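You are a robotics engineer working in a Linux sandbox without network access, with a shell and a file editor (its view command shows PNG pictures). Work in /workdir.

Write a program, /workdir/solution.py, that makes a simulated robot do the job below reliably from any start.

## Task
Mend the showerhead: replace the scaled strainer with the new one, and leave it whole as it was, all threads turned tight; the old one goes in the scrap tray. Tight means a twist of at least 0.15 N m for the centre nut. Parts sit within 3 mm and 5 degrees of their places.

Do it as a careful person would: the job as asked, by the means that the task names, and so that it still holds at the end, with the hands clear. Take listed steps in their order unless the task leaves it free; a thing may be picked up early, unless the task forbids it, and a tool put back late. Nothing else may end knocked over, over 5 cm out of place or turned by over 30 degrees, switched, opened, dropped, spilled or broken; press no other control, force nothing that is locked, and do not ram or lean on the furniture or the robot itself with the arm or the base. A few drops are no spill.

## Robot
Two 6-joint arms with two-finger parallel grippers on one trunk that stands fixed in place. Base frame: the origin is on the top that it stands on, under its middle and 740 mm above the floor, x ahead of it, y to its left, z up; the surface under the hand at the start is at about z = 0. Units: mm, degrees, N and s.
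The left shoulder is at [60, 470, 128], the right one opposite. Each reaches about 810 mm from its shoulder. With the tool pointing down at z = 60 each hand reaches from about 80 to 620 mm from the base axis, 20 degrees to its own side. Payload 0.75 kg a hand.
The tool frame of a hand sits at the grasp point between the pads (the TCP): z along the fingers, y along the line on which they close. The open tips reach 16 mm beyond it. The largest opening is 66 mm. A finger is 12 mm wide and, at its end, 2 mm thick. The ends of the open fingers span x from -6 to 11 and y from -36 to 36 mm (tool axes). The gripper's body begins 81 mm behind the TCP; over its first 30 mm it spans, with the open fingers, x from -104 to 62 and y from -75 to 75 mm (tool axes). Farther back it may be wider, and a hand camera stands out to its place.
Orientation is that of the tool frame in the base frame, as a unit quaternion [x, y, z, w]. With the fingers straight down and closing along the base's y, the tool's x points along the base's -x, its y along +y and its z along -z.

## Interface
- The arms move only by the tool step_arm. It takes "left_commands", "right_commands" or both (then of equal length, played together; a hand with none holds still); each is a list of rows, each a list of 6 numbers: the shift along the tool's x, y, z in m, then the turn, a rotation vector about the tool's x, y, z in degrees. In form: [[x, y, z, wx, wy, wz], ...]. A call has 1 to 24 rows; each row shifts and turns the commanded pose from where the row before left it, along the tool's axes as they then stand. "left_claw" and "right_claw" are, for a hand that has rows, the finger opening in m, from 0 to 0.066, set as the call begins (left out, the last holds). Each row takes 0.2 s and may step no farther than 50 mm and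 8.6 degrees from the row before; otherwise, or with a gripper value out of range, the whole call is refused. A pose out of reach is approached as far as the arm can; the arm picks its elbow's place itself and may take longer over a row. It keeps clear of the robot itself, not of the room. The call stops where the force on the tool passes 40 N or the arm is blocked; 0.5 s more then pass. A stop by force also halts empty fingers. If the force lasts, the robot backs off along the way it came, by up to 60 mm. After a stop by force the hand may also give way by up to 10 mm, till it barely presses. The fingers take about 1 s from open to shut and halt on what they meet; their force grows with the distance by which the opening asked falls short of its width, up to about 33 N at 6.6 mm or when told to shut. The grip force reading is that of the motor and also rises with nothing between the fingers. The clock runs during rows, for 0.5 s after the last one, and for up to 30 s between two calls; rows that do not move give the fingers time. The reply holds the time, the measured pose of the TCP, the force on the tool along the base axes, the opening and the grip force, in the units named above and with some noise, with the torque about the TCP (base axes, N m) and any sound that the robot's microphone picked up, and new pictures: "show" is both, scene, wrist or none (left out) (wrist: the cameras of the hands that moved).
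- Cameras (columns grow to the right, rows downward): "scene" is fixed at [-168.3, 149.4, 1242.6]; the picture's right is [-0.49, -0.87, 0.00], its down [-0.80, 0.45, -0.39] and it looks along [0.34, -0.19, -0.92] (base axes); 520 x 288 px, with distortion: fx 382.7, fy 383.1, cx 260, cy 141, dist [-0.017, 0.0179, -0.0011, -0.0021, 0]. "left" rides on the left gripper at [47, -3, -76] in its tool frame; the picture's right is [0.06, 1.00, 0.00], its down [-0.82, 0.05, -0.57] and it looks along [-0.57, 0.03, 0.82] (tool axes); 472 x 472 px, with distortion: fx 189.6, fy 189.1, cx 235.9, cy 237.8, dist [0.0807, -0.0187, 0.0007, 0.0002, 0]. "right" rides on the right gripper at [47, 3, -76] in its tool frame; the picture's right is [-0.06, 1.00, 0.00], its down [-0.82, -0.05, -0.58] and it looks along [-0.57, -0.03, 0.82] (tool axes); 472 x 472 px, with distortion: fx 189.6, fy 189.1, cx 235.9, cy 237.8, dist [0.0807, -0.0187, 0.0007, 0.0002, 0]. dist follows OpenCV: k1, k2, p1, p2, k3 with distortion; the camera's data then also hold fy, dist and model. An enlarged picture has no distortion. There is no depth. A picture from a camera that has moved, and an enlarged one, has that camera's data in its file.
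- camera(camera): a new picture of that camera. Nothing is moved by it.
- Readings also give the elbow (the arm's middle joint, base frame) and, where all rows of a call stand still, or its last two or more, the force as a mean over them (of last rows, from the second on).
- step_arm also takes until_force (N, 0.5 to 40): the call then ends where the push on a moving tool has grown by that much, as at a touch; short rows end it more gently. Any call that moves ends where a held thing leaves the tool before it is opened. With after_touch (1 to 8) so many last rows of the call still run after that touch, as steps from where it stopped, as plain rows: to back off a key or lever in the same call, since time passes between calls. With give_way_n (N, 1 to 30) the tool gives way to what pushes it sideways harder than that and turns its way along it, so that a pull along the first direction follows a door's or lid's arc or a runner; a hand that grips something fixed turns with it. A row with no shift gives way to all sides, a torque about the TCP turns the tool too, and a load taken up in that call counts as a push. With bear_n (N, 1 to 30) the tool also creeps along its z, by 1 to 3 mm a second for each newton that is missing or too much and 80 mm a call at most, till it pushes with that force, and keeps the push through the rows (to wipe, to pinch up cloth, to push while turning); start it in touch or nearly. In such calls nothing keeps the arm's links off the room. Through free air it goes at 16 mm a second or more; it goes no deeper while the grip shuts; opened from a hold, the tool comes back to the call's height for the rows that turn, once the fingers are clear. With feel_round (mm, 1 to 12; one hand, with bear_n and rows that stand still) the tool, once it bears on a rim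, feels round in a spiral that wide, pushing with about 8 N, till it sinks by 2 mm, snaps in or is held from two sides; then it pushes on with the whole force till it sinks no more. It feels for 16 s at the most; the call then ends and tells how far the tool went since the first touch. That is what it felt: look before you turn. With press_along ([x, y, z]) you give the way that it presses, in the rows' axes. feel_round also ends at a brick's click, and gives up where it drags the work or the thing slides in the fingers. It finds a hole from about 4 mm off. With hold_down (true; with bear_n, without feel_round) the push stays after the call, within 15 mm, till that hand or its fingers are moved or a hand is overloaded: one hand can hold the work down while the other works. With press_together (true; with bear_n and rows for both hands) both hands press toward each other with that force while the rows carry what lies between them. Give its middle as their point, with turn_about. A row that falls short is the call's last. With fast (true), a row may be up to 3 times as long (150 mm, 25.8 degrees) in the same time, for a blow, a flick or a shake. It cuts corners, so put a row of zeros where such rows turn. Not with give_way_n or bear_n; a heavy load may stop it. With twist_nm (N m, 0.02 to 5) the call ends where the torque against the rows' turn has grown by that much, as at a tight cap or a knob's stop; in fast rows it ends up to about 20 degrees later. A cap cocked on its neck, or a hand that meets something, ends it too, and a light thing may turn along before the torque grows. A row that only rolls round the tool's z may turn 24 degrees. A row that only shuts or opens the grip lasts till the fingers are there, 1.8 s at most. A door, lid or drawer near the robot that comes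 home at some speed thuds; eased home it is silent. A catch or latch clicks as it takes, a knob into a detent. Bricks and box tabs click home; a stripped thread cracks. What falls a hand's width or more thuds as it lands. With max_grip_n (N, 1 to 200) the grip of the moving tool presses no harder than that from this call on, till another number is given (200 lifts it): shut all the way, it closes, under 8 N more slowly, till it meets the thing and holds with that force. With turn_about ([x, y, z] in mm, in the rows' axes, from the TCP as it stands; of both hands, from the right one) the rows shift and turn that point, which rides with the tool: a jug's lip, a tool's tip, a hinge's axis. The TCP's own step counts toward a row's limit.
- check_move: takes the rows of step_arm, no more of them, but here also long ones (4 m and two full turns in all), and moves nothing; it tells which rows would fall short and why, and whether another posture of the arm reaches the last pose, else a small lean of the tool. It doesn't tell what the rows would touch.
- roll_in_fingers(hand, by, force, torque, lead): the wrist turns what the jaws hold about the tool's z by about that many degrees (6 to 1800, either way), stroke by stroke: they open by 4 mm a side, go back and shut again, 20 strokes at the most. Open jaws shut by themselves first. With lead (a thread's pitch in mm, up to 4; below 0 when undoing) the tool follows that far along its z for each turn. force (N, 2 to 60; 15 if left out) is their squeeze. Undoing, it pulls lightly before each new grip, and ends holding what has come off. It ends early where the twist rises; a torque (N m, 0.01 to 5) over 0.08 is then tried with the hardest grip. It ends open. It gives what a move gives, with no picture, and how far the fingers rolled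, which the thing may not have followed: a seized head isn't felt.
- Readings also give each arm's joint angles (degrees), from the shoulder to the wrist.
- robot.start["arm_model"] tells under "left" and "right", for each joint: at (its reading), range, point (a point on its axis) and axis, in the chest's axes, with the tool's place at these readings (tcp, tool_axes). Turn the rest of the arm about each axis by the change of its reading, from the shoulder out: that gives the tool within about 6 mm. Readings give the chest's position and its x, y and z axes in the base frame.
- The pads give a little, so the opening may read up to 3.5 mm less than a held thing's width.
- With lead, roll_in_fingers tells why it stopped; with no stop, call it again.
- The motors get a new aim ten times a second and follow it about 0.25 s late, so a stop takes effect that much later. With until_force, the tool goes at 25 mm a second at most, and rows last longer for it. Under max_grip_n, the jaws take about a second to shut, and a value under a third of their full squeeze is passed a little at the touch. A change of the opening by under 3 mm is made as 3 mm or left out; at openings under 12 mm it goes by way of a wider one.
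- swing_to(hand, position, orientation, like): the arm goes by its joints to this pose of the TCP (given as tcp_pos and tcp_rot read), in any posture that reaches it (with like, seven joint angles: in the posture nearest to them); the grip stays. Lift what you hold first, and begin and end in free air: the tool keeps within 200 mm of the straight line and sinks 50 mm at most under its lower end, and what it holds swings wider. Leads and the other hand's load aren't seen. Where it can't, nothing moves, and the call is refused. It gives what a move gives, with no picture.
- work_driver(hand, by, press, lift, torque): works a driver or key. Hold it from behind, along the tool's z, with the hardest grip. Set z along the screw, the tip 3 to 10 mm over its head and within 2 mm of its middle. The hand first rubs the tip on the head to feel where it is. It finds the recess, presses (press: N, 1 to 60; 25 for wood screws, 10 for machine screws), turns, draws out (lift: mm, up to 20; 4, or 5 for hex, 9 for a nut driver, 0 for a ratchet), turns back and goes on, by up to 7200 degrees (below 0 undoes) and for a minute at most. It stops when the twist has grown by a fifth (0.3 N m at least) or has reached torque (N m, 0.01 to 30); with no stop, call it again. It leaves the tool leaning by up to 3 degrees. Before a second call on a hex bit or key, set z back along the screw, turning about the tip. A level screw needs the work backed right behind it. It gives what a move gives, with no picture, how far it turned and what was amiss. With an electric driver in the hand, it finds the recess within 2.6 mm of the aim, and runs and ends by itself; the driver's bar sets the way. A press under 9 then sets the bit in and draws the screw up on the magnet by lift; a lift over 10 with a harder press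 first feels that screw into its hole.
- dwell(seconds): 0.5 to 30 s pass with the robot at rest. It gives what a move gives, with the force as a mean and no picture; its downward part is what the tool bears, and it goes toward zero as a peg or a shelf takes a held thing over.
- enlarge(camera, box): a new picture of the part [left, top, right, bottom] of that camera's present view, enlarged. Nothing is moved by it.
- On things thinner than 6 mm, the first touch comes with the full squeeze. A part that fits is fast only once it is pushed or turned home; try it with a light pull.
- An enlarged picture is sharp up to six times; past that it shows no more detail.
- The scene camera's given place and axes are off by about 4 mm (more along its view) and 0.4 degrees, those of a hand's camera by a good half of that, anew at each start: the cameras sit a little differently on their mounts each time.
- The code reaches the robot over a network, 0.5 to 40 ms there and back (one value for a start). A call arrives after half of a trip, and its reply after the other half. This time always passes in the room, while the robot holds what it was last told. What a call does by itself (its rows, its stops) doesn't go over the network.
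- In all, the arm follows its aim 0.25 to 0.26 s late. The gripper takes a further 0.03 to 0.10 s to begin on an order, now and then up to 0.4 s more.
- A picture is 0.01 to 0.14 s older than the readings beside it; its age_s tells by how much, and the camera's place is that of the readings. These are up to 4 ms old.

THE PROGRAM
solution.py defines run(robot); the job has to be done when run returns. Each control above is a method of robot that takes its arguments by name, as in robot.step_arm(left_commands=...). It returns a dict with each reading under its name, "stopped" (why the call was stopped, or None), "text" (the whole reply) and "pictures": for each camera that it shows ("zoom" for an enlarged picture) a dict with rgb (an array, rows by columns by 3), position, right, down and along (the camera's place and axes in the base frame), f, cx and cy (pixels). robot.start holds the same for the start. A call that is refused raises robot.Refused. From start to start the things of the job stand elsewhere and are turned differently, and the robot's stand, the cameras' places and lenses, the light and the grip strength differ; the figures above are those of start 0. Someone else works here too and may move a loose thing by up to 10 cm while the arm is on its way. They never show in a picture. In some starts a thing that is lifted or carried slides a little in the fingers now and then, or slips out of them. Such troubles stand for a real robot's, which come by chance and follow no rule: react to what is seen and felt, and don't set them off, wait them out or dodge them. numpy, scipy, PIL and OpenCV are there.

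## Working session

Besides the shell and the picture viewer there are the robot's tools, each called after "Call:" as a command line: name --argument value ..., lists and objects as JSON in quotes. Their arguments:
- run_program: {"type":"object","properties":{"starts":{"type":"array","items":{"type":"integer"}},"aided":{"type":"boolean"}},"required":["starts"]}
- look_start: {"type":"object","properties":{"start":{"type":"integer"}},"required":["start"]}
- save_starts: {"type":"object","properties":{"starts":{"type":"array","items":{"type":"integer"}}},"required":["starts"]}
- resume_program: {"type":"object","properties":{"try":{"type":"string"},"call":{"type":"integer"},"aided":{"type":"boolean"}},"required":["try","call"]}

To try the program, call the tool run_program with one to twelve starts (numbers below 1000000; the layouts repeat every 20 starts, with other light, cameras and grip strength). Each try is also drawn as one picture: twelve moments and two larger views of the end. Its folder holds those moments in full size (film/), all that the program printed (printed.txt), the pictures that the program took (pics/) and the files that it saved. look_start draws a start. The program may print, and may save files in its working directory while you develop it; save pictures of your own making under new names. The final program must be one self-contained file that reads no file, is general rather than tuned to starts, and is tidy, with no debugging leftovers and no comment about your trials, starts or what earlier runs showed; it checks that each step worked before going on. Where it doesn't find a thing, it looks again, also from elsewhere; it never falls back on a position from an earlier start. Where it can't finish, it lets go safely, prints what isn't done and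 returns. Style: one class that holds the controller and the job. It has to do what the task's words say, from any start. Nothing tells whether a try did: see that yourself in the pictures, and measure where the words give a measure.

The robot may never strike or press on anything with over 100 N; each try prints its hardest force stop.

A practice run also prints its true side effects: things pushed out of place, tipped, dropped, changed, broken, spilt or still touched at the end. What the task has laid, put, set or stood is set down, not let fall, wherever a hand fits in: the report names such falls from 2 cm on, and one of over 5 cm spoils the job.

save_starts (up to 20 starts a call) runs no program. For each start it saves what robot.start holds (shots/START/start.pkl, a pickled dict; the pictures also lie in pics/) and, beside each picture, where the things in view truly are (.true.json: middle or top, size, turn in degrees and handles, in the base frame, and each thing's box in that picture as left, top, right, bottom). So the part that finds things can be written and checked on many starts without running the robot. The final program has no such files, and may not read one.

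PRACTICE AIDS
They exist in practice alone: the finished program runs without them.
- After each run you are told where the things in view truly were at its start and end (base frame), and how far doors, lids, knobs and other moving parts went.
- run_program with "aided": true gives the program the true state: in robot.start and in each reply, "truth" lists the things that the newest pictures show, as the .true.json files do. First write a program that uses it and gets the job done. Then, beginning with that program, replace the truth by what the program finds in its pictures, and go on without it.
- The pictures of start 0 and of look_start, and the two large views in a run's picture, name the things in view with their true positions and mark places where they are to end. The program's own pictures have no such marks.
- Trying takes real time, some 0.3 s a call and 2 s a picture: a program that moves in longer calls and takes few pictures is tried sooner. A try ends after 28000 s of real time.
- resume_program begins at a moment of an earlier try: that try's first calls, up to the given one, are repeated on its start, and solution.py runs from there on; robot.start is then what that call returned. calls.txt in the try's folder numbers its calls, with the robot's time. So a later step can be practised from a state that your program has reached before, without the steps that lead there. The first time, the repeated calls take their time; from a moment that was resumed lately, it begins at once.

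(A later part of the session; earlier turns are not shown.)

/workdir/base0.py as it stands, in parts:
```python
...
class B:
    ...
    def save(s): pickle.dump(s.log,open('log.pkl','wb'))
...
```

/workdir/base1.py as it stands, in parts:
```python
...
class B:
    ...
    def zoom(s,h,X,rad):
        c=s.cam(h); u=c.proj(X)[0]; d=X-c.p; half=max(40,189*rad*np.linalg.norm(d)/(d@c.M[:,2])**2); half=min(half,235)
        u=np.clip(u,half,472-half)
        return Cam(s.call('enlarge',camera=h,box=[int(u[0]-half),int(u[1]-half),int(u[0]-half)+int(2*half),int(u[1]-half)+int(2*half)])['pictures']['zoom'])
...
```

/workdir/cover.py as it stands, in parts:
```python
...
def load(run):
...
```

Call:
run_program --starts '[190,191,192,193,194,195,196,197,198,199]'

```text
start 190: the program ran to its end; ended at 974 s after 673 calls; force stops 0; side effects: none; picture: runs/070_start190/film.png
truly, at the start (base frame, mm): new strainer middle [413.0, 215.0, 18.0], turned 99.0 degrees; spray plate middle [315.0, 60.0, 97.0], turned -90.0 degrees; centre nut middle [315.0, 60.0, 112.0], turned -90.0 degrees; scrap tray top [395.0, -140.0, 15.0], turned -90.0 degrees; scrap tray middle [395.0, -140.0, 24.0], turned -90.0 degrees; showerhead middle [315.0, 60.0, 63.0], turned -90.0 degrees; showerhead work board middle [325.0, 60.0, 6.0], turned -90.0 degrees; showerhead leaflet middle [587.0, 42.0, 133.0], turned -90.0 degrees
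truly, at the end (base frame, mm): new strainer middle [315.0, 60.0, 70.0], turned 90.0 degrees; water spreader middle [315.0, 60.0, 83.0], turned -91.0 degrees; spray plate middle [314.0, 60.0, 97.0], turned -90.0 degrees; centre nut middle [315.0, 60.0, 112.0], turned 180.0 degrees; scaled strainer middle [395.0, -143.0, 22.0], turned 50.0 degrees; scrap tray top [395.0, -140.0, 15.0], turned -90.0 degrees; scrap tray middle [395.0, -140.0, 24.0], turned -90.0 degrees; showerhead middle [315.0, 60.0, 63.0], turned -90.0 degrees
Trouble: the water spreader is not where it was.
The centre nut takes a twist of 0.30 N m.
The showerhead is mended.

start 191: the program ran to its end; ended at 1143 s after 738 calls; force stops 0; side effects: none; picture: runs/070_start191/film.png
truly, at the start (base frame, mm): new strainer middle [422.0, 123.0, 18.0], turned 82.0 degrees; spray plate middle [315.0, 10.0, 97.0], turned -90.0 degrees; centre nut middle [315.0, 10.0, 112.0], turned -90.0 degrees; scrap tray top [395.0, -190.0, 15.0], turned -90.0 degrees; scrap tray middle [395.0, -190.0, 24.0], turned -90.0 degrees; showerhead middle [315.0, 10.0, 63.0], turned -90.0 degrees; showerhead work board middle [325.0, 10.0, 6.0], turned -90.0 degrees; showerhead leaflet middle [598.0, -29.0, 133.0], turned -89.0 degrees
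truly, at the end (base frame, mm): new strainer middle [315.0, 10.0, 70.0], turned 80.0 degrees; spray plate middle [315.0, 10.0, 97.0], turned -89.0 degrees; centre nut middle [315.0, 10.0, 112.0], turned -180.0 degrees; scaled strainer middle [393.0, -190.0, 22.0], turned 46.0 degrees; scrap tray top [395.0, -190.0, 15.0], turned -90.0 degrees; scrap tray middle [395.0, -190.0, 24.0], turned -90.0 degrees
The centre nut takes a twist of 0.29 N m.
The showerhead is mended.

start 192: the program ran to its end; ended at 972 s after 668 calls; force stops 0; side effects: none; picture: runs/070_start192/film.png
truly, at the start (base frame, mm): new strainer middle [255.0, 116.0, 18.0], turned 151.0 degrees; spray plate middle [315.0, 10.0, 97.0], turned -90.0 degrees; centre nut middle [315.0, 10.0, 112.0], turned -90.0 degrees; scrap tray top [395.0, -190.0, 15.0], turned -90.0 degrees; showerhead middle [315.0, 10.0, 63.0], turned -90.0 degrees; scrap tray middle [395.0, -190.0, 24.0], turned -90.0 degrees; showerhead work board middle [325.0, 10.0, 6.0], turned -90.0 degrees; showerhead leaflet middle [591.0, 88.0, 133.0], turned -89.0 degrees
truly, at the end (base frame, mm): new strainer middle [314.0, 12.0, 70.0], turned 156.0 degrees; water spreader middle [314.0, 11.0, 83.0], turned -91.0 degrees; spray plate middle [315.0, 11.0, 97.0], turned -89.0 degrees; centre nut middle [314.0, 11.0, 112.0], turned 96.0 degrees; scaled strainer middle [393.0, -191.0, 22.0], turned 42.0 degrees; scrap tray top [395.0, -190.0, 15.0], turned -90.0 degrees; scrap tray middle [395.0, -190.0, 24.0], turned -90.0 degrees
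Trouble: the new strainer is not where it was.
The centre nut takes a twist of 0.30 N m.
The showerhead is mended.

start 193: the program ran to its end; ended at 1050 s after 714 calls; force stops 0; side effects: none; picture: runs/070_start193/film.png
truly, at the start (base frame, mm): new strainer middle [440.0, 136.0, 18.0], turned -94.0 degrees; spray plate middle [315.0, 110.0, 97.0], turned -90.0 degrees; centre nut middle [315.0, 110.0, 112.0], turned -90.0 degrees; scrap tray top [395.0, -90.0, 15.0], turned -90.0 degrees; scrap tray middle [395.0, -90.0, 24.0], turned -90.0 degrees; showerhead middle [315.0, 110.0, 63.0], turned -90.0 degrees; showerhead work board middle [325.0, 110.0, 6.0], turned -90.0 degrees; showerhead leaflet middle [594.0, 113.0, 133.0], turned -89.0 degrees
truly, at the end (base frame, mm): new strainer middle [315.0, 110.0, 70.0], turned -20.0 degrees; water spreader middle [315.0, 111.0, 83.0], turned -90.0 degrees; spray plate middle [315.0, 109.0, 97.0], turned -90.0 degrees; centre nut middle [315.0, 110.0, 112.0], turned 95.0 degrees; scaled strainer middle [397.0, -89.0, 22.0], turned -152.0 degrees; scrap tray top [395.0, -90.0, 15.0], turned -90.0 degrees; showerhead middle [315.0, 110.0, 63.0], turned -90.0 degrees; showerhead work board middle [325.0, 110.0, 6.0], turned -90.0 degrees; scrap tray middle [395.0, -90.0, 24.0], turned -90.0 degrees
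Trouble: the scaled strainer is not where it was.
The centre nut takes a twist of 0.27 N m.
The showerhead is mended.

start 194: the program ran to its end; ended at 1036 s after 687 calls; force stops 0; side effects: none; picture: runs/070_start194/film.png
truly, at the start (base frame, mm): new strainer middle [492.0, 150.0, 18.0], turned -160.0 degrees; spray plate middle [365.0, 110.0, 97.0], turned -90.0 degrees; centre nut middle [365.0, 110.0, 112.0], turned -90.0 degrees; scrap tray top [445.0, -90.0, 15.0], turned -90.0 degrees; showerhead middle [365.0, 110.0, 63.0], turned -90.0 degrees; scrap tray middle [445.0, -90.0, 24.0], turned -90.0 degrees; showerhead work board middle [375.0, 110.0, 6.0], turned -90.0 degrees; showerhead leaflet middle [647.0, 122.0, 133.0], turned -91.0 degrees
truly, at the end (base frame, mm): new strainer middle [366.0, 109.0, 70.0], turned -85.0 degrees; water spreader middle [365.0, 109.0, 83.0], turned -90.0 degrees; spray plate middle [364.0, 109.0, 97.0], turned -91.0 degrees; centre nut middle [365.0, 109.0, 112.0], turned 54.0 degrees; scaled strainer middle [443.0, -93.0, 22.0], turned 173.0 degrees; scrap tray top [445.0, -90.0, 15.0], turned -90.0 degrees; showerhead middle [365.0, 109.0, 63.0], turned -91.0 degrees; showerhead work board middle [375.0, 109.0, 6.0], turned -90.0 degrees
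The centre nut takes a twist of 0.30 N m.
The showerhead is mended.

start 195: the program ran to its end; ended at 899 s after 653 calls; force stops 0; side effects: none; picture: runs/070_start195/film.png
truly, at the start (base frame, mm): new strainer middle [398.0, 227.0, 18.0], turned -11.0 degrees; spray plate middle [365.0, -40.0, 97.0], turned -90.0 degrees; centre nut middle [365.0, -40.0, 112.0], turned -90.0 degrees; scrap tray top [445.0, -240.0, 15.0], turned -90.0 degrees; showerhead middle [365.0, -40.0, 63.0], turned -90.0 degrees; showerhead work board middle [375.0, -40.0, 6.0], turned -90.0 degrees; scrap tray middle [445.0, -240.0, 24.0], turned -90.0 degrees; showerhead leaflet middle [647.0, 19.0, 133.0], turned -91.0 degrees
truly, at the end (base frame, mm): new strainer middle [365.0, -41.0, 70.0], turned 125.0 degrees; spray plate middle [365.0, -41.0, 97.0], turned -93.0 degrees; scaled strainer middle [443.0, -238.0, 22.0], turned -113.0 degrees; scrap tray top [445.0, -240.0, 15.0], turned -90.0 degrees; scrap tray middle [445.0, -240.0, 24.0], turned -90.0 degrees
The centre nut takes a twist of 0.12 N m.
The centre nut takes a twist of 0.27 N m.
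The showerhead is mended.

start 196: the program ran to its end; ended at 1012 s after 710 calls; force stops 0; side effects: none; picture: runs/070_start196/film.png
truly, at the start (base frame, mm): new strainer middle [383.0, 141.0, 18.0], turned 106.0 degrees; spray plate middle [365.0, -90.0, 97.0], turned -90.0 degrees; centre nut middle [365.0, -90.0, 112.0], turned -90.0 degrees; scrap tray top [445.0, -290.0, 15.0], turned -90.0 degrees; showerhead middle [365.0, -90.0, 63.0], turned -90.0 degrees; showerhead work board middle [375.0, -90.0, 6.0], turned -90.0 degrees; scrap tray middle [445.0, -290.0, 24.0], turned -90.0 degrees; showerhead leaflet middle [644.0, -128.0, 133.0], turned -88.0 degrees
truly, at the end (base frame, mm): new strainer middle [366.0, -90.0, 70.0], turned 22.0 degrees; spray plate middle [365.0, -91.0, 97.0], turned -93.0 degrees; centre nut middle [365.0, -90.0, 112.0], turned 154.0 degrees; scaled strainer middle [441.0, -289.0, 22.0], turned -117.0 degrees; scrap tray top [445.0, -290.0, 15.0], turned -90.0 degrees; scrap tray middle [445.0, -290.0, 24.0], turned -90.0 degrees; showerhead middle [365.0, -90.0, 63.0], turned -91.0 degrees; showerhead work board middle [375.0, -90.0, 6.0], turned -90.0 degrees
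Trouble: the water spreader is not where it was.
The centre nut takes a twist of 0.30 N m.
The showerhead is mended.

start 197: the program ran to its end; ended at 1023 s after 697 calls; force stops 0; side effects: none; picture: runs/070_start197/film.png
truly, at the start (base frame, mm): new strainer middle [308.0, 227.0, 18.0], turned -94.0 degrees; spray plate middle [365.0, 110.0, 97.0], turned -90.0 degrees; centre nut middle [365.0, 110.0, 112.0], turned -90.0 degrees; scrap tray top [445.0, -90.0, 15.0], turned -90.0 degrees; showerhead middle [365.0, 110.0, 63.0], turned -90.0 degrees; scrap tray middle [445.0, -90.0, 24.0], turned -90.0 degrees; showerhead work board middle [375.0, 110.0, 6.0], turned -90.0 degrees; showerhead leaflet middle [650.0, 104.0, 133.0], turned -89.0 degrees
truly, at the end (base frame, mm): new strainer middle [364.0, 110.0, 70.0], turned -115.0 degrees; water spreader middle [364.0, 111.0, 83.0], turned -90.0 degrees; spray plate middle [365.0, 111.0, 97.0], turned -90.0 degrees; centre nut middle [365.0, 110.0, 112.0], turned -139.0 degrees; scaled strainer middle [444.0, -87.0, 22.0], turned 173.0 degrees; scrap tray top [445.0, -90.0, 15.0], turned -90.0 degrees; showerhead middle [365.0, 110.0, 63.0], turned -90.0 degrees; showerhead work board middle [375.0, 110.0, 6.0], turned -90.0 degrees
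The centre nut takes a twist of 0.27 N m.
The showerhead is mended.

start 198: the program ran to its end; ended at 1074 s after 727 calls; force stops 0; side effects: none; picture: runs/070_start198/film.png
truly, at the start (base frame, mm): new strainer middle [417.0, 332.0, 18.0], turned 38.0 degrees; spray plate middle [265.0, 60.0, 97.0], turned -90.0 degrees; centre nut middle [265.0, 60.0, 112.0], turned -90.0 degrees; scrap tray top [345.0, -140.0, 15.0], turned -90.0 degrees; scrap tray middle [345.0, -140.0, 24.0], turned -90.0 degrees; showerhead middle [265.0, 60.0, 63.0], turned -90.0 degrees; showerhead work board middle [275.0, 60.0, 6.0], turned -90.0 degrees; showerhead leaflet middle [549.0, 77.0, 133.0], turned -89.0 degrees
truly, at the end (base frame, mm): water spreader middle [265.0, 59.0, 83.0], turned -90.0 degrees; spray plate middle [265.0, 60.0, 97.0], turned -91.0 degrees; centre nut middle [265.0, 60.0, 112.0], turned 177.0 degrees; scaled strainer middle [344.0, -144.0, 22.0], turned -13.0 degrees; scrap tray top [345.0, -140.0, 15.0], turned -90.0 degrees; scrap tray middle [345.0, -140.0, 24.0], turned -90.0 degrees; showerhead middle [265.0, 60.0, 63.0], turned -90.0 degrees; showerhead work board middle [275.0, 60.0, 6.0], turned -90.0 degrees
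Trouble: the new strainer is not where it was.
Trouble: the new strainer is not where it was.
The centre nut takes a twist of 0.28 N m.
The showerhead is mended.

start 199: the program ran to its end; ended at 1134 s after 776 calls; force stops 0; side effects: none; picture: runs/070_start199/film.png
truly, at the start (base frame, mm): new strainer middle [378.0, 190.0, 18.0], turned 93.0 degrees; spray plate middle [365.0, -40.0, 97.0], turned -90.0 degrees; centre nut middle [365.0, -40.0, 112.0], turned -90.0 degrees; scrap tray top [445.0, -240.0, 15.0], turned -90.0 degrees; showerhead middle [365.0, -40.0, 63.0], turned -90.0 degrees; scrap tray middle [445.0, -240.0, 24.0], turned -90.0 degrees; showerhead work board middle [375.0, -40.0, 6.0], turned -90.0 degrees; showerhead leaflet middle [645.0, -40.0, 133.0], turned -90.0 degrees
truly, at the end (base frame, mm): new strainer middle [365.0, -41.0, 70.0], turned -57.0 degrees; water spreader middle [366.0, -40.0, 83.0], turned -91.0 degrees; spray plate middle [366.0, -41.0, 97.0], turned -93.0 degrees; centre nut middle [365.0, -40.0, 112.0], turned 156.0 degrees; scaled strainer middle [445.0, -240.0, 22.0], turned -114.0 degrees; scrap tray top [445.0, -240.0, 15.0], turned -90.0 degrees; scrap tray middle [445.0, -240.0, 24.0], turned -90.0 degrees
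Trouble: the new strainer is not where it was.
The centre nut takes a twist of 0.31 N m.
The showerhead is mended.
```

View /workdir/runs/070_start195/film.png

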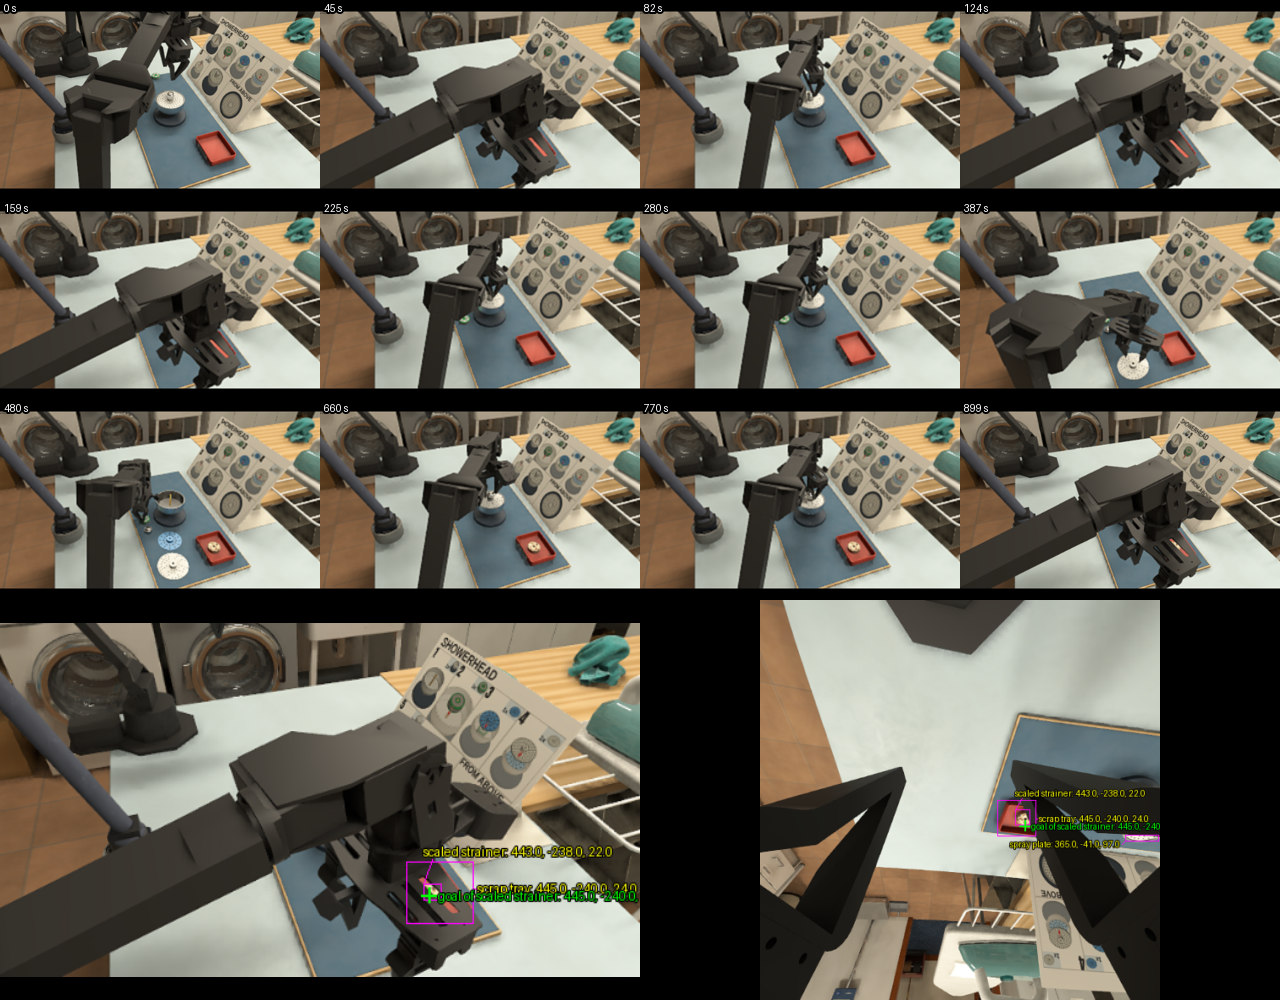

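```bash
cd /workdir; ls runs/070_start195/ runs/070_start195/film; ls runs/070_start195/pics | tail -24; tail -5 runs/070_start195/calls.txt | cut -c1-200; ls runs/070_start198/pics | wc -l
```

```text
runs/070_start195/:
calls.txt
film
film.png
pics
printed.txt
solution.py

runs/070_start195/film:
00_0s.png
01_45s.png
02_82s.png
03_124s.png
04_159s.png
05_225s.png
06_280s.png
07_387s.png
08_480s.png
09_660s.png
10_770s.png
11_899s.png
567_zoom.json
567_zoom.png
583_zoom.json
583_zoom.png
584_zoom.json
584_zoom.png
628_zoom.json
628_zoom.png
629_zoom.json
629_zoom.png
666_zoom.json
666_zoom.png
667_zoom.json
667_zoom.png
678_zoom.json
678_zoom.png
679_zoom.json
679_zoom.png
700_right.json
700_right.png
702_right.json
702_right.png
703_zoom.json
703_zoom.png
649 892.9 s camera
650 896.1 s step_arm
651 896.1 s camera
652 896.2 s enlarge
653 899.0 s step_arm
310
```

```bash
cd /workdir && cat > endmont.py <<'E'
import sys,glob,json,os,re
import numpy as np,cv2
from PIL import Image,ImageDraw
run=sys.argv[1]
heads=dict((int(k),tuple(map(float,v.split(',')))) for k,v in (a.split(':') for a in sys.argv[2:]))
tiles=[]
for d in sorted(glob.glob(f'runs/{run}_start*')):
    s=int(d.split('start')[1]); hx,hy=heads[s]
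    wide=sorted([p for p in glob.glob(d+'/pics/*.png') if 'zoom' not in p and 'scene' not in p],key=lambda p:int(os.path.basename(p).split('_')[0]))
    zooms=sorted(glob.glob(d+'/pics/*zoom.png'),key=lambda p:int(os.path.basename(p).split('_')[0]))
    p=wide[-2]; j=json.load(open(p[:-3]+'json'))
    R=np.array([j['right'],j['down'],j['along']]); l=R@(np.array([hx,hy,90])-j['position'])
    x,y=l[0]/l[2],l[1]/l[2]; r2=x*x+y*y; g=1+j['dist'][0]*r2+j['dist'][1]*r2*r2
    u,v=j['cx']+j['f']*x*g,j['cy']+j['f']*y*g
    im=Image.open(p).convert('RGB')
    t=Image.new('RGB',(750,250))
    t.paste(im.crop((int(u-80),int(v-80),int(u+80),int(v+80))).resize((250,250),Image.BICUBIC),(0,0))
    t.paste(Image.open(zooms[-3]).convert('RGB').resize((250,250)),(250,0))
    t.paste(Image.open(zooms[-1]).convert('RGB').resize((250,250)),(500,0))
    ImageDraw.Draw(t).text((4,4),str(s),fill=(255,255,0))
    tiles.append(t)
W=Image.new('RGB',(1500,250*((len(tiles)+1)//2)))
for i,t in enumerate(tiles): W.paste(t,(750*(i%2),250*(i//2)))
W.save(f'end_{run}.png')
E
python3 endmont.py 070 190:315,60 191:315,10 192:315,10 193:315,110 194:365,110 195:365,-40 196:365,-90 197:365,110 198:265,60 199:365,-40
```

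```text
(no output)
```

View /workdir/end_070.png

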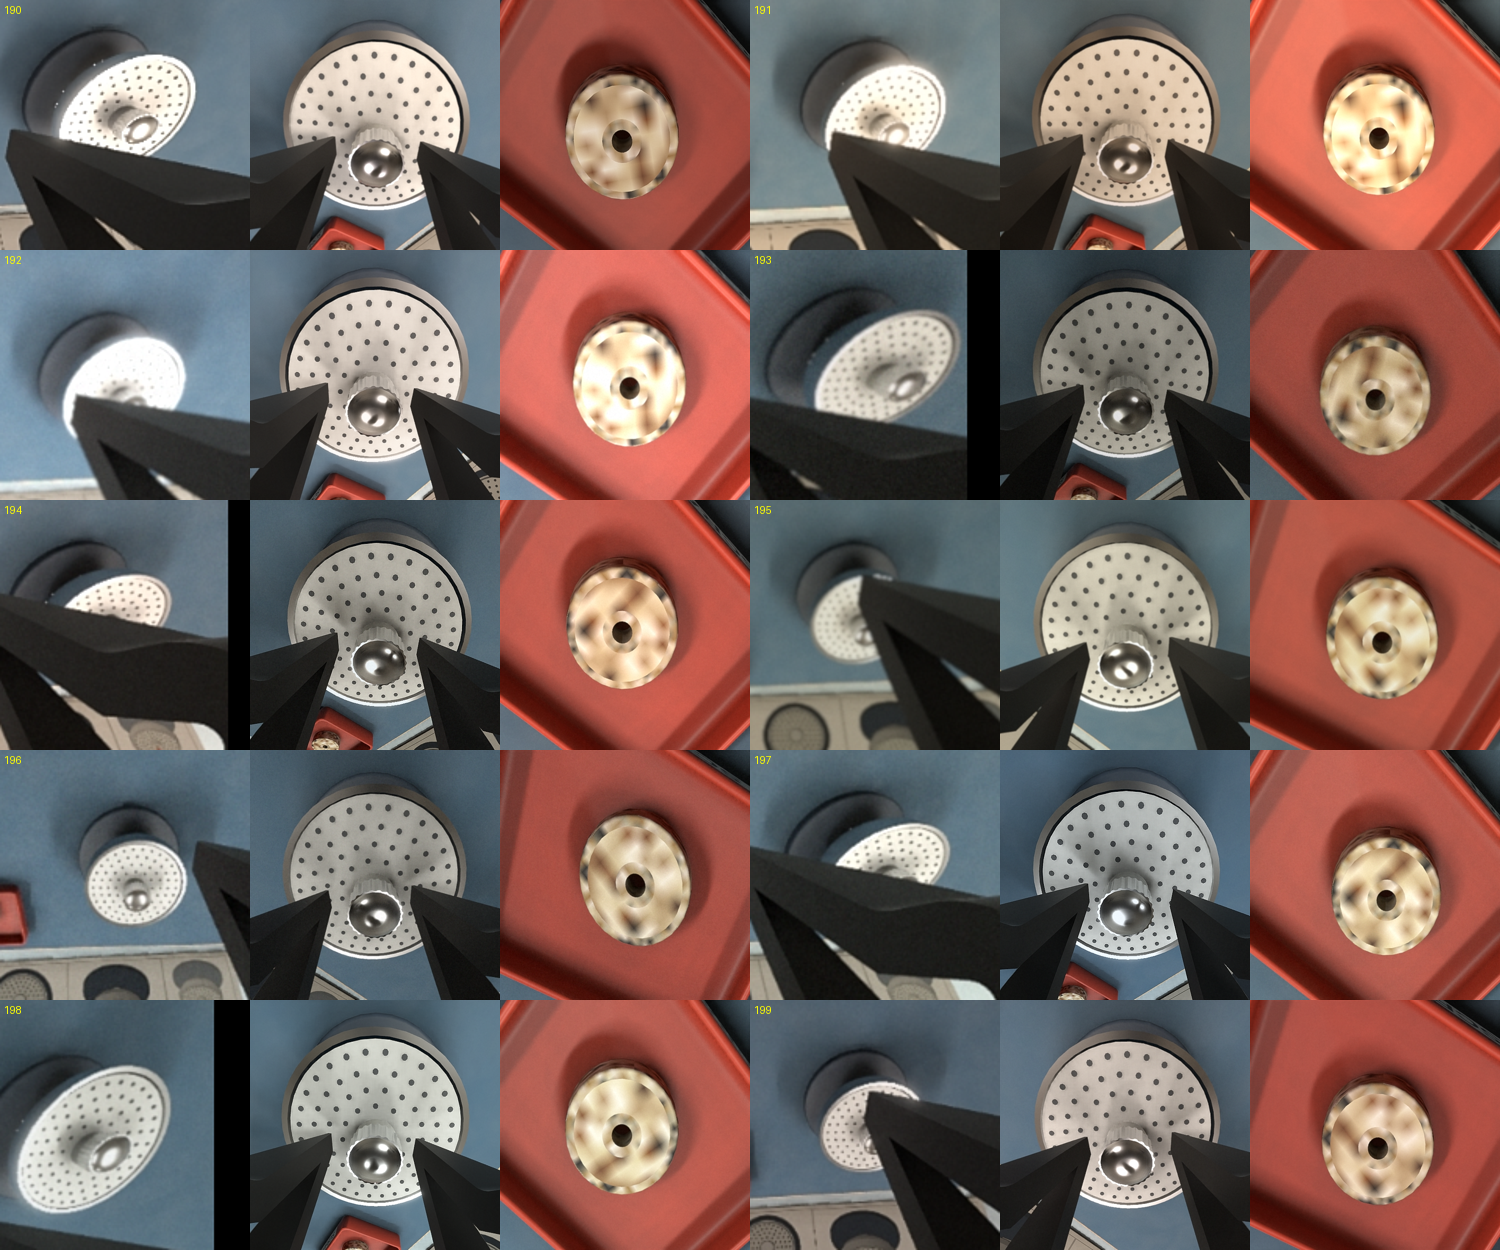

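```bash
cd /workdir && cat > seatmont.py <<'E'
import sys,glob,json,os
import numpy as np
from PIL import Image,ImageDraw
run=sys.argv[1]
heads=dict((int(k),tuple(map(float,v.split(',')))) for k,v in (a.split(':') for a in sys.argv[2:]))
tiles=[]
for d in sorted(glob.glob(f'runs/{run}_start*')):
    s=int(d.split('start')[1])
    if s not in heads: continue
    zooms=sorted(glob.glob(d+'/pics/*zoom.png'),key=lambda p:int(os.path.basename(p).split('_')[0]))
    best=None
    for i,p in enumerate(zooms):
        a=np.log(np.array(Image.open(p).convert('RGB').resize((64,64)),float)+10)[16:48,16:48]
        if ((a@[-.5,1,-.5])>0.14).mean()>0.25: best=i
    t=Image.new('RGB',(300,300)); t.paste(Image.open(zooms[best]).convert('RGB').resize((300,300)))
    ImageDraw.Draw(t).text((4,4),f'{s} {os.path.basename(zooms[best])}',fill=(255,255,0)); tiles.append(t)
W=Image.new('RGB',(1500,300*((len(tiles)+4)//5)))
for i,t in enumerate(tiles): W.paste(t,(300*(i%5),300*(i//5)))
W.save(f'seat_{run}.png')
E
python3 seatmont.py 070 190:315,60 191:315,10 192:315,10 193:315,110 194:365,110 195:365,-40 196:365,-90 197:365,110 198:265,60 199:365,-40
```

```text
(no output)
```

View /workdir/seat_070.png

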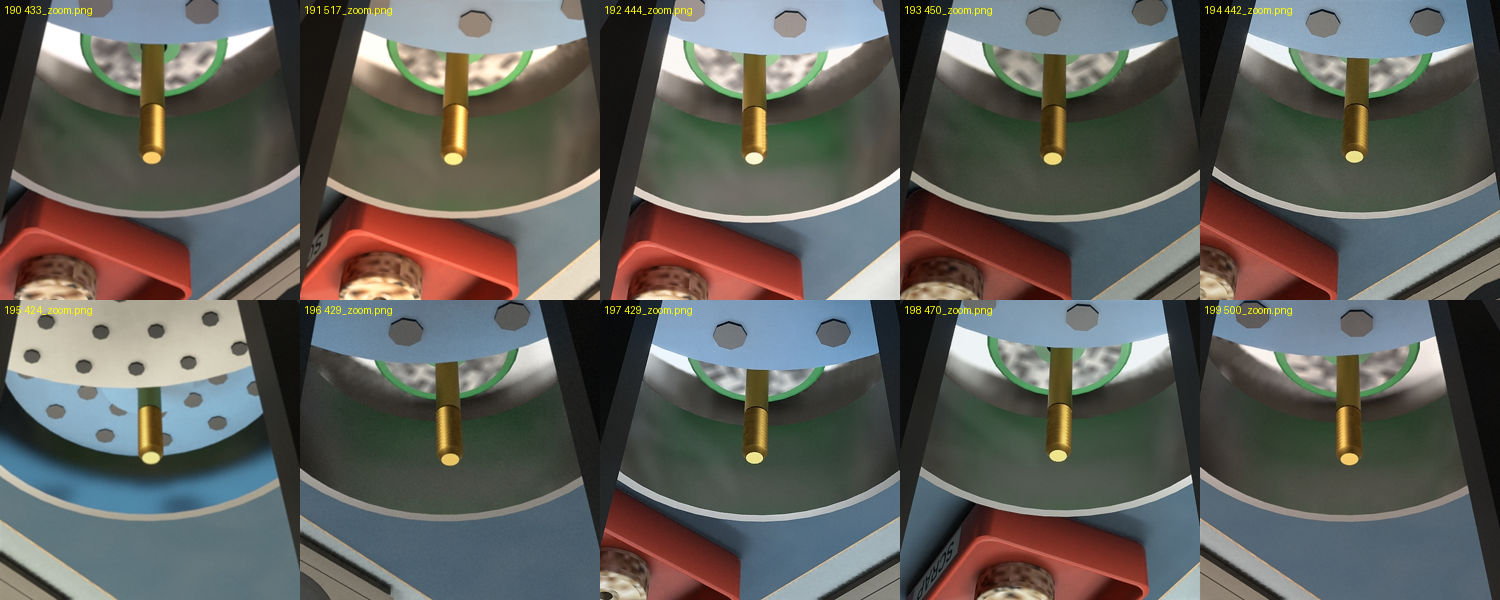

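Call:
run_program --starts '[200,201,202,203,204,205,206,207,208,209]'

```text
start 200: the program ran to its end; ended at 965 s after 689 calls; force stops 0; side effects: none; picture: runs/071_start200/film.png
truly, at the start (base frame, mm): new strainer middle [292.0, 85.0, 18.0], turned 152.0 degrees; spray plate middle [265.0, -40.0, 97.0], turned -90.0 degrees; centre nut middle [265.0, -40.0, 112.0], turned -90.0 degrees; scrap tray top [345.0, -240.0, 15.0], turned -90.0 degrees; scrap tray middle [345.0, -240.0, 24.0], turned -90.0 degrees; showerhead middle [265.0, -40.0, 63.0], turned -90.0 degrees; showerhead leaflet middle [539.0, -29.0, 133.0], turned -90.0 degrees; showerhead work board middle [275.0, -40.0, 6.0], turned -90.0 degrees
truly, at the end (base frame, mm): new strainer middle [265.0, -40.0, 70.0], turned -59.0 degrees; spray plate middle [265.0, -39.0, 97.0], turned -91.0 degrees; centre nut middle [265.0, -40.0, 112.0], turned 168.0 degrees; scaled strainer middle [342.0, -241.0, 22.0], turned -180.0 degrees; scrap tray top [345.0, -239.0, 15.0], turned -90.0 degrees; scrap tray middle [345.0, -239.0, 24.0], turned -90.0 degrees; showerhead middle [265.0, -40.0, 63.0], turned -90.0 degrees
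The centre nut takes a twist of 0.02 N m.
The centre nut takes a twist of 0.34 N m.
The showerhead is mended.

start 201: the program ran to its end; ended at 1034 s after 699 calls; force stops 0; side effects: none; picture: runs/071_start201/film.png
truly, at the start (base frame, mm): new strainer middle [344.0, 207.0, 18.0], turned -54.0 degrees; spray plate middle [315.0, 10.0, 97.0], turned -90.0 degrees; centre nut middle [315.0, 10.0, 112.0], turned -90.0 degrees; scrap tray top [395.0, -190.0, 15.0], turned -90.0 degrees; showerhead middle [315.0, 10.0, 63.0], turned -90.0 degrees; showerhead work board middle [325.0, 10.0, 6.0], turned -90.0 degrees; scrap tray middle [395.0, -190.0, 24.0], turned -90.0 degrees; showerhead leaflet middle [599.0, -3.0, 133.0], turned -89.0 degrees
truly, at the end (base frame, mm): new strainer middle [315.0, 10.0, 70.0], turned -73.0 degrees; water spreader middle [315.0, 10.0, 83.0], turned -90.0 degrees; spray plate middle [315.0, 10.0, 97.0], turned -90.0 degrees; centre nut middle [315.0, 10.0, 112.0], turned -3.0 degrees; scaled strainer middle [393.0, -190.0, 22.0], turned 61.0 degrees; scrap tray top [395.0, -190.0, 15.0], turned -90.0 degrees; scrap tray middle [395.0, -190.0, 24.0], turned -90.0 degrees
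The centre nut takes a twist of 0.28 N m.
The showerhead is mended.

start 202: the program ran to its end; ended at 971 s after 662 calls; force stops 0; side effects: none; picture: runs/071_start202/film.png
truly, at the start (base frame, mm): new strainer middle [344.0, 132.0, 18.0], turned -56.0 degrees; spray plate middle [265.0, -40.0, 97.0], turned -90.0 degrees; centre nut middle [265.0, -40.0, 112.0], turned -90.0 degrees; scrap tray top [345.0, -240.0, 15.0], turned -90.0 degrees; scrap tray middle [345.0, -240.0, 24.0], turned -90.0 degrees; showerhead middle [265.0, -40.0, 63.0], turned -90.0 degrees; showerhead leaflet middle [547.0, 11.0, 133.0], turned -92.0 degrees; showerhead work board middle [275.0, -40.0, 6.0], turned -90.0 degrees
truly, at the end (base frame, mm): new strainer middle [265.0, -40.0, 70.0], turned 53.0 degrees; spray plate middle [265.0, -40.0, 97.0], turned -91.0 degrees; centre nut middle [265.0, -40.0, 112.0], turned 170.0 degrees; scaled strainer middle [344.0, -241.0, 22.0], turned -130.0 degrees; scrap tray top [345.0, -240.0, 15.0], turned -90.0 degrees; scrap tray middle [345.0, -240.0, 24.0], turned -90.0 degrees
The centre nut takes a twist of 0.28 N m.
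The showerhead is mended.

start 203: the program ran to its end; ended at 1030 s after 732 calls; force stops 0; side effects: none; picture: runs/071_start203/film.png
truly, at the start (base frame, mm): new strainer middle [321.0, 81.0, 18.0], turned 136.0 degrees; spray plate middle [315.0, -40.0, 97.0], turned -90.0 degrees; centre nut middle [315.0, -40.0, 112.0], turned -90.0 degrees; scrap tray top [395.0, -240.0, 15.0], turned -90.0 degrees; showerhead middle [315.0, -40.0, 63.0], turned -90.0 degrees; scrap tray middle [395.0, -240.0, 24.0], turned -90.0 degrees; showerhead work board middle [325.0, -40.0, 6.0], turned -90.0 degrees; showerhead leaflet middle [600.0, -71.0, 133.0], turned -91.0 degrees
truly, at the end (base frame, mm): new strainer middle [317.0, -44.0, 70.0], turned -81.0 degrees; spray plate middle [317.0, -44.0, 97.0], turned -96.0 degrees; centre nut middle [317.0, -44.0, 112.0], turned 97.0 degrees; scaled strainer middle [393.0, -241.0, 22.0], turned -145.0 degrees; scrap tray top [395.0, -240.0, 15.0], turned -90.0 degrees; scrap tray middle [395.0, -240.0, 24.0], turned -90.0 degrees
Trouble: stopped in row 14 (right hand): the held thing left the tool; the commanded pose is now the measured one.
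The centre nut takes a twist of 0.29 N m.
The showerhead is mended.

start 204: the program ran to its end; ended at 996 s after 697 calls; force stops 0; side effects: none; picture: runs/071_start204/film.png
truly, at the start (base frame, mm): new strainer middle [485.0, -4.0, 18.0], turned -71.0 degrees; spray plate middle [365.0, -40.0, 97.0], turned -90.0 degrees; centre nut middle [365.0, -40.0, 112.0], turned -90.0 degrees; scrap tray top [445.0, -240.0, 15.0], turned -90.0 degrees; showerhead middle [365.0, -40.0, 63.0], turned -90.0 degrees; scrap tray middle [445.0, -240.0, 24.0], turned -90.0 degrees; showerhead work board middle [375.0, -40.0, 6.0], turned -90.0 degrees; showerhead leaflet middle [647.0, -69.0, 133.0], turned -89.0 degrees
truly, at the end (base frame, mm): spray plate middle [365.0, -40.0, 97.0], turned -92.0 degrees; centre nut middle [365.0, -40.0, 112.0], turned -91.0 degrees; scaled strainer middle [445.0, -242.0, 22.0], turned -114.0 degrees; scrap tray top [445.0, -240.0, 15.0], turned -90.0 degrees; scrap tray middle [445.0, -240.0, 24.0], turned -90.0 degrees
Trouble: the centre nut is not where it was.
The centre nut takes a twist of 0.28 N m.
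The showerhead is mended.

start 205: the program ran to its end; ended at 866 s after 622 calls; force stops 0; side effects: none; picture: runs/071_start205/film.png
truly, at the start (base frame, mm): new strainer middle [346.0, 156.0, 18.0], turned -145.0 degrees; spray plate middle [315.0, -90.0, 97.0], turned -90.0 degrees; centre nut middle [315.0, -90.0, 112.0], turned -90.0 degrees; scrap tray top [395.0, -290.0, 15.0], turned -90.0 degrees; showerhead middle [315.0, -90.0, 63.0], turned -90.0 degrees; showerhead work board middle [325.0, -90.0, 6.0], turned -90.0 degrees; showerhead leaflet middle [597.0, -85.0, 133.0], turned -91.0 degrees; scrap tray middle [395.0, -290.0, 24.0], turned -90.0 degrees
truly, at the end (base frame, mm): new strainer middle [315.0, -90.0, 70.0], turned -111.0 degrees; spray plate middle [315.0, -90.0, 97.0], turned -93.0 degrees; centre nut middle [315.0, -90.0, 112.0], turned 146.0 degrees; scaled strainer middle [392.0, -291.0, 22.0], turned -118.0 degrees; scrap tray top [395.0, -290.0, 15.0], turned -90.0 degrees; scrap tray middle [395.0, -290.0, 24.0], turned -90.0 degrees; showerhead middle [315.0, -90.0, 63.0], turned -90.0 degrees; showerhead work board middle [325.0, -90.0, 6.0], turned -90.0 degrees
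The centre nut takes a twist of 0.28 N m.
The showerhead is mended.

start 206: the program ran to its end; ended at 924 s after 640 calls; force stops 0; side effects: none; picture: runs/071_start206/film.png
truly, at the start (base frame, mm): new strainer middle [384.0, 199.0, 18.0], turned -81.0 degrees; spray plate middle [265.0, -40.0, 97.0], turned -90.0 degrees; centre nut middle [265.0, -40.0, 112.0], turned -90.0 degrees; scrap tray top [345.0, -240.0, 15.0], turned -90.0 degrees; scrap tray middle [345.0, -240.0, 24.0], turned -90.0 degrees; showerhead middle [265.0, -40.0, 63.0], turned -90.0 degrees; showerhead work board middle [275.0, -40.0, 6.0], turned -90.0 degrees; showerhead leaflet middle [540.0, -56.0, 133.0], turned -89.0 degrees
truly, at the end (base frame, mm): new strainer middle [265.0, -40.0, 70.0], turned 78.0 degrees; spray plate middle [265.0, -40.0, 97.0], turned -90.0 degrees; centre nut middle [265.0, -39.0, 112.0], turned 170.0 degrees; scaled strainer middle [343.0, -240.0, 22.0], turned -130.0 degrees; scrap tray top [345.0, -240.0, 15.0], turned -90.0 degrees; scrap tray middle [345.0, -240.0, 24.0], turned -90.0 degrees
The centre nut takes a twist of 0.29 N m.
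The showerhead is mended.

start 207: the program ran to its end; ended at 1120 s after 795 calls; force stops 0; side effects: none; picture: runs/071_start207/film.png
truly, at the start (base frame, mm): new strainer middle [344.0, 105.0, 18.0], turned -176.0 degrees; spray plate middle [365.0, 10.0, 97.0], turned -90.0 degrees; centre nut middle [365.0, 10.0, 112.0], turned -90.0 degrees; scrap tray top [445.0, -190.0, 15.0], turned -90.0 degrees; showerhead middle [365.0, 10.0, 63.0], turned -90.0 degrees; scrap tray middle [445.0, -190.0, 24.0], turned -90.0 degrees; showerhead work board middle [375.0, 10.0, 6.0], turned -90.0 degrees; showerhead leaflet middle [641.0, -10.0, 133.0], turned -89.0 degrees
truly, at the end (base frame, mm): new strainer middle [364.0, 9.0, 70.0], turned 40.0 degrees; water spreader middle [364.0, 9.0, 83.0], turned -90.0 degrees; spray plate middle [364.0, 10.0, 97.0], turned -91.0 degrees; centre nut middle [364.0, 9.0, 112.0], turned -163.0 degrees; scaled strainer middle [444.0, -192.0, 22.0], turned 17.0 degrees; scrap tray top [445.0, -190.0, 15.0], turned -90.0 degrees; scrap tray middle [445.0, -190.0, 24.0], turned -90.0 degrees
The centre nut takes a twist of 0.05 N m.
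The centre nut takes a twist of 0.12 N m.
The centre nut takes a twist of 0.28 N m.
The showerhead is mended.

start 208: the program ran to its end; ended at 1102 s after 766 calls; force stops 0; side effects: none; picture: runs/071_start208/film.png
truly, at the start (base frame, mm): new strainer middle [460.0, 299.0, 18.0], turned -125.0 degrees; spray plate middle [365.0, 10.0, 97.0], turned -90.0 degrees; centre nut middle [365.0, 10.0, 112.0], turned -90.0 degrees; scrap tray top [445.0, -190.0, 15.0], turned -90.0 degrees; showerhead middle [365.0, 10.0, 63.0], turned -90.0 degrees; scrap tray middle [445.0, -190.0, 24.0], turned -90.0 degrees; showerhead work board middle [375.0, 10.0, 6.0], turned -90.0 degrees; showerhead leaflet middle [655.0, -93.0, 133.0], turned -90.0 degrees
truly, at the end (base frame, mm): new strainer middle [365.0, 12.0, 70.0], turned -127.0 degrees; water spreader middle [365.0, 13.0, 83.0], turned -83.0 degrees; spray plate middle [365.0, 13.0, 97.0], turned -89.0 degrees; centre nut middle [365.0, 12.0, 112.0], turned -173.0 degrees; scaled strainer middle [442.0, -190.0, 22.0], turned 16.0 degrees; scrap tray top [445.0, -189.0, 15.0], turned -90.0 degrees; scrap tray middle [445.0, -189.0, 24.0], turned -90.0 degrees
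The centre nut takes a twist of 0.27 N m.
The showerhead is mended.

start 209: the program ran to its end; ended at 1014 s after 683 calls; force stops 0; side effects: none; picture: runs/071_start209/film.png
truly, at the start (base frame, mm): new strainer middle [293.0, 343.0, 18.0], turned -33.0 degrees; spray plate middle [215.0, 60.0, 97.0], turned -90.0 degrees; centre nut middle [215.0, 60.0, 112.0], turned -90.0 degrees; scrap tray top [295.0, -140.0, 15.0], turned -90.0 degrees; scrap tray middle [295.0, -140.0, 24.0], turned -90.0 degrees; showerhead middle [215.0, 60.0, 63.0], turned -90.0 degrees; showerhead leaflet middle [503.0, 139.0, 133.0], turned -91.0 degrees; showerhead work board middle [225.0, 60.0, 6.0], turned -90.0 degrees; iron heat dial middle [780.0, -85.0, 218.0], turned to 0.0 degrees (shut 0.0, open 270.0); iron middle [780.0, -100.0, 215.0], turned 90.0 degrees
truly, at the end (base frame, mm): new strainer middle [215.0, 59.0, 70.0], turned -149.0 degrees; water spreader middle [215.0, 59.0, 83.0], turned -90.0 degrees; spray plate middle [215.0, 59.0, 97.0], turned -91.0 degrees; centre nut middle [215.0, 59.0, 112.0], turned 171.0 degrees; scaled strainer middle [295.0, -139.0, 22.0], turned 175.0 degrees; scrap tray top [295.0, -140.0, 15.0], turned -90.0 degrees; scrap tray middle [295.0, -140.0, 24.0], turned -90.0 degrees; showerhead leaflet middle [503.0, 139.0, 133.0], turned -91.0 degrees; showerhead middle [215.0, 59.0, 63.0], turned -90.0 degrees; showerhead work board middle [225.0, 59.0, 6.0], turned -90.0 degrees
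truly, parts that move: iron heat dial turns from 0 (shut) to 270 (open) degrees: 0 at the start, 0 to 0 on the way, 0 at the end
The centre nut takes a twist of 0.27 N m.
The showerhead is mended.
```

```bash
cd /workdir && cmp solution.py v070/solution.py && cat yawpics.py && cat runs/071_start203/printed.txt && python3 yawpics.py 071_start203 315 -40
```

```text
import glob,cv2,numpy as np,os,json,importlib.util,sys
from types import SimpleNamespace
sp=importlib.util.spec_from_file_location('s','v067/solution.py'); S=importlib.util.module_from_spec(sp); sp.loader.exec_module(S)
b=S.ShowerheadMender.__new__(S.ShowerheadMender)
b.parts=[SimpleNamespace(**z,place=None,axes=np.eye(3),yaw=None,spot=None,fitted=True) for z in S.PARTS.values()]
b.nut,b.plate,b.spreader,b.old,b.new=b.parts
run,x,y=sys.argv[1],float(sys.argv[2]),float(sys.argv[3]); o=[]
for f in sorted(glob.glob(f'runs/{run}/pics/*zoom.png')):
    n=int(os.path.basename(f)[:3])
    if n<45: continue
    j=json.load(open(f[:-4]+'.json')); j['rgb']=cv2.imread(f)[...,::-1].copy()
    v=b.make_view(j); c=b.on_plane(v,np.array([[v.rgb.shape[1]/2,v.rgb.shape[0]/2]]),100)[0]
    if np.hypot(c[0]-x,c[1]-y)>40: continue
    s=b.recognise(v,b.plate,S.level(c,90),20,8)
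    if s: o.append('%d:%.1f'%(n,S.wrap(S.heading(s.axes),60)))
print(run,' '.join(o))
Trouble: stopped in row 14 (right hand): the held thing left the tool; the commanded pose is now the measured one.
The centre nut takes a twist of 0.29 N m.
The showerhead is mended.
071_start203 49:4.7 52:4.9 56:4.8 58:4.9 114:4.9 116:4.9 117:4.9 139:2.9 140:5.0 162:4.8 175:3.6 176:5.0 193:5.1 207:2.7 208:4.7 221:3.8 222:5.0 235:3.7 236:5.0 251:4.0 252:4.9 265:5.2 285:5.0 286:5.0 514:3.9 515:3.9 517:3.9 533:4.5 554:4.7 555:4.3 572:6.2 591:4.8 608:6.3 609:4.7 628:6.3 629:4.5 645:2.4 676:2.2 677:0.5 723:1.6 724:0.5 742:-2.0 743:-0.7
```

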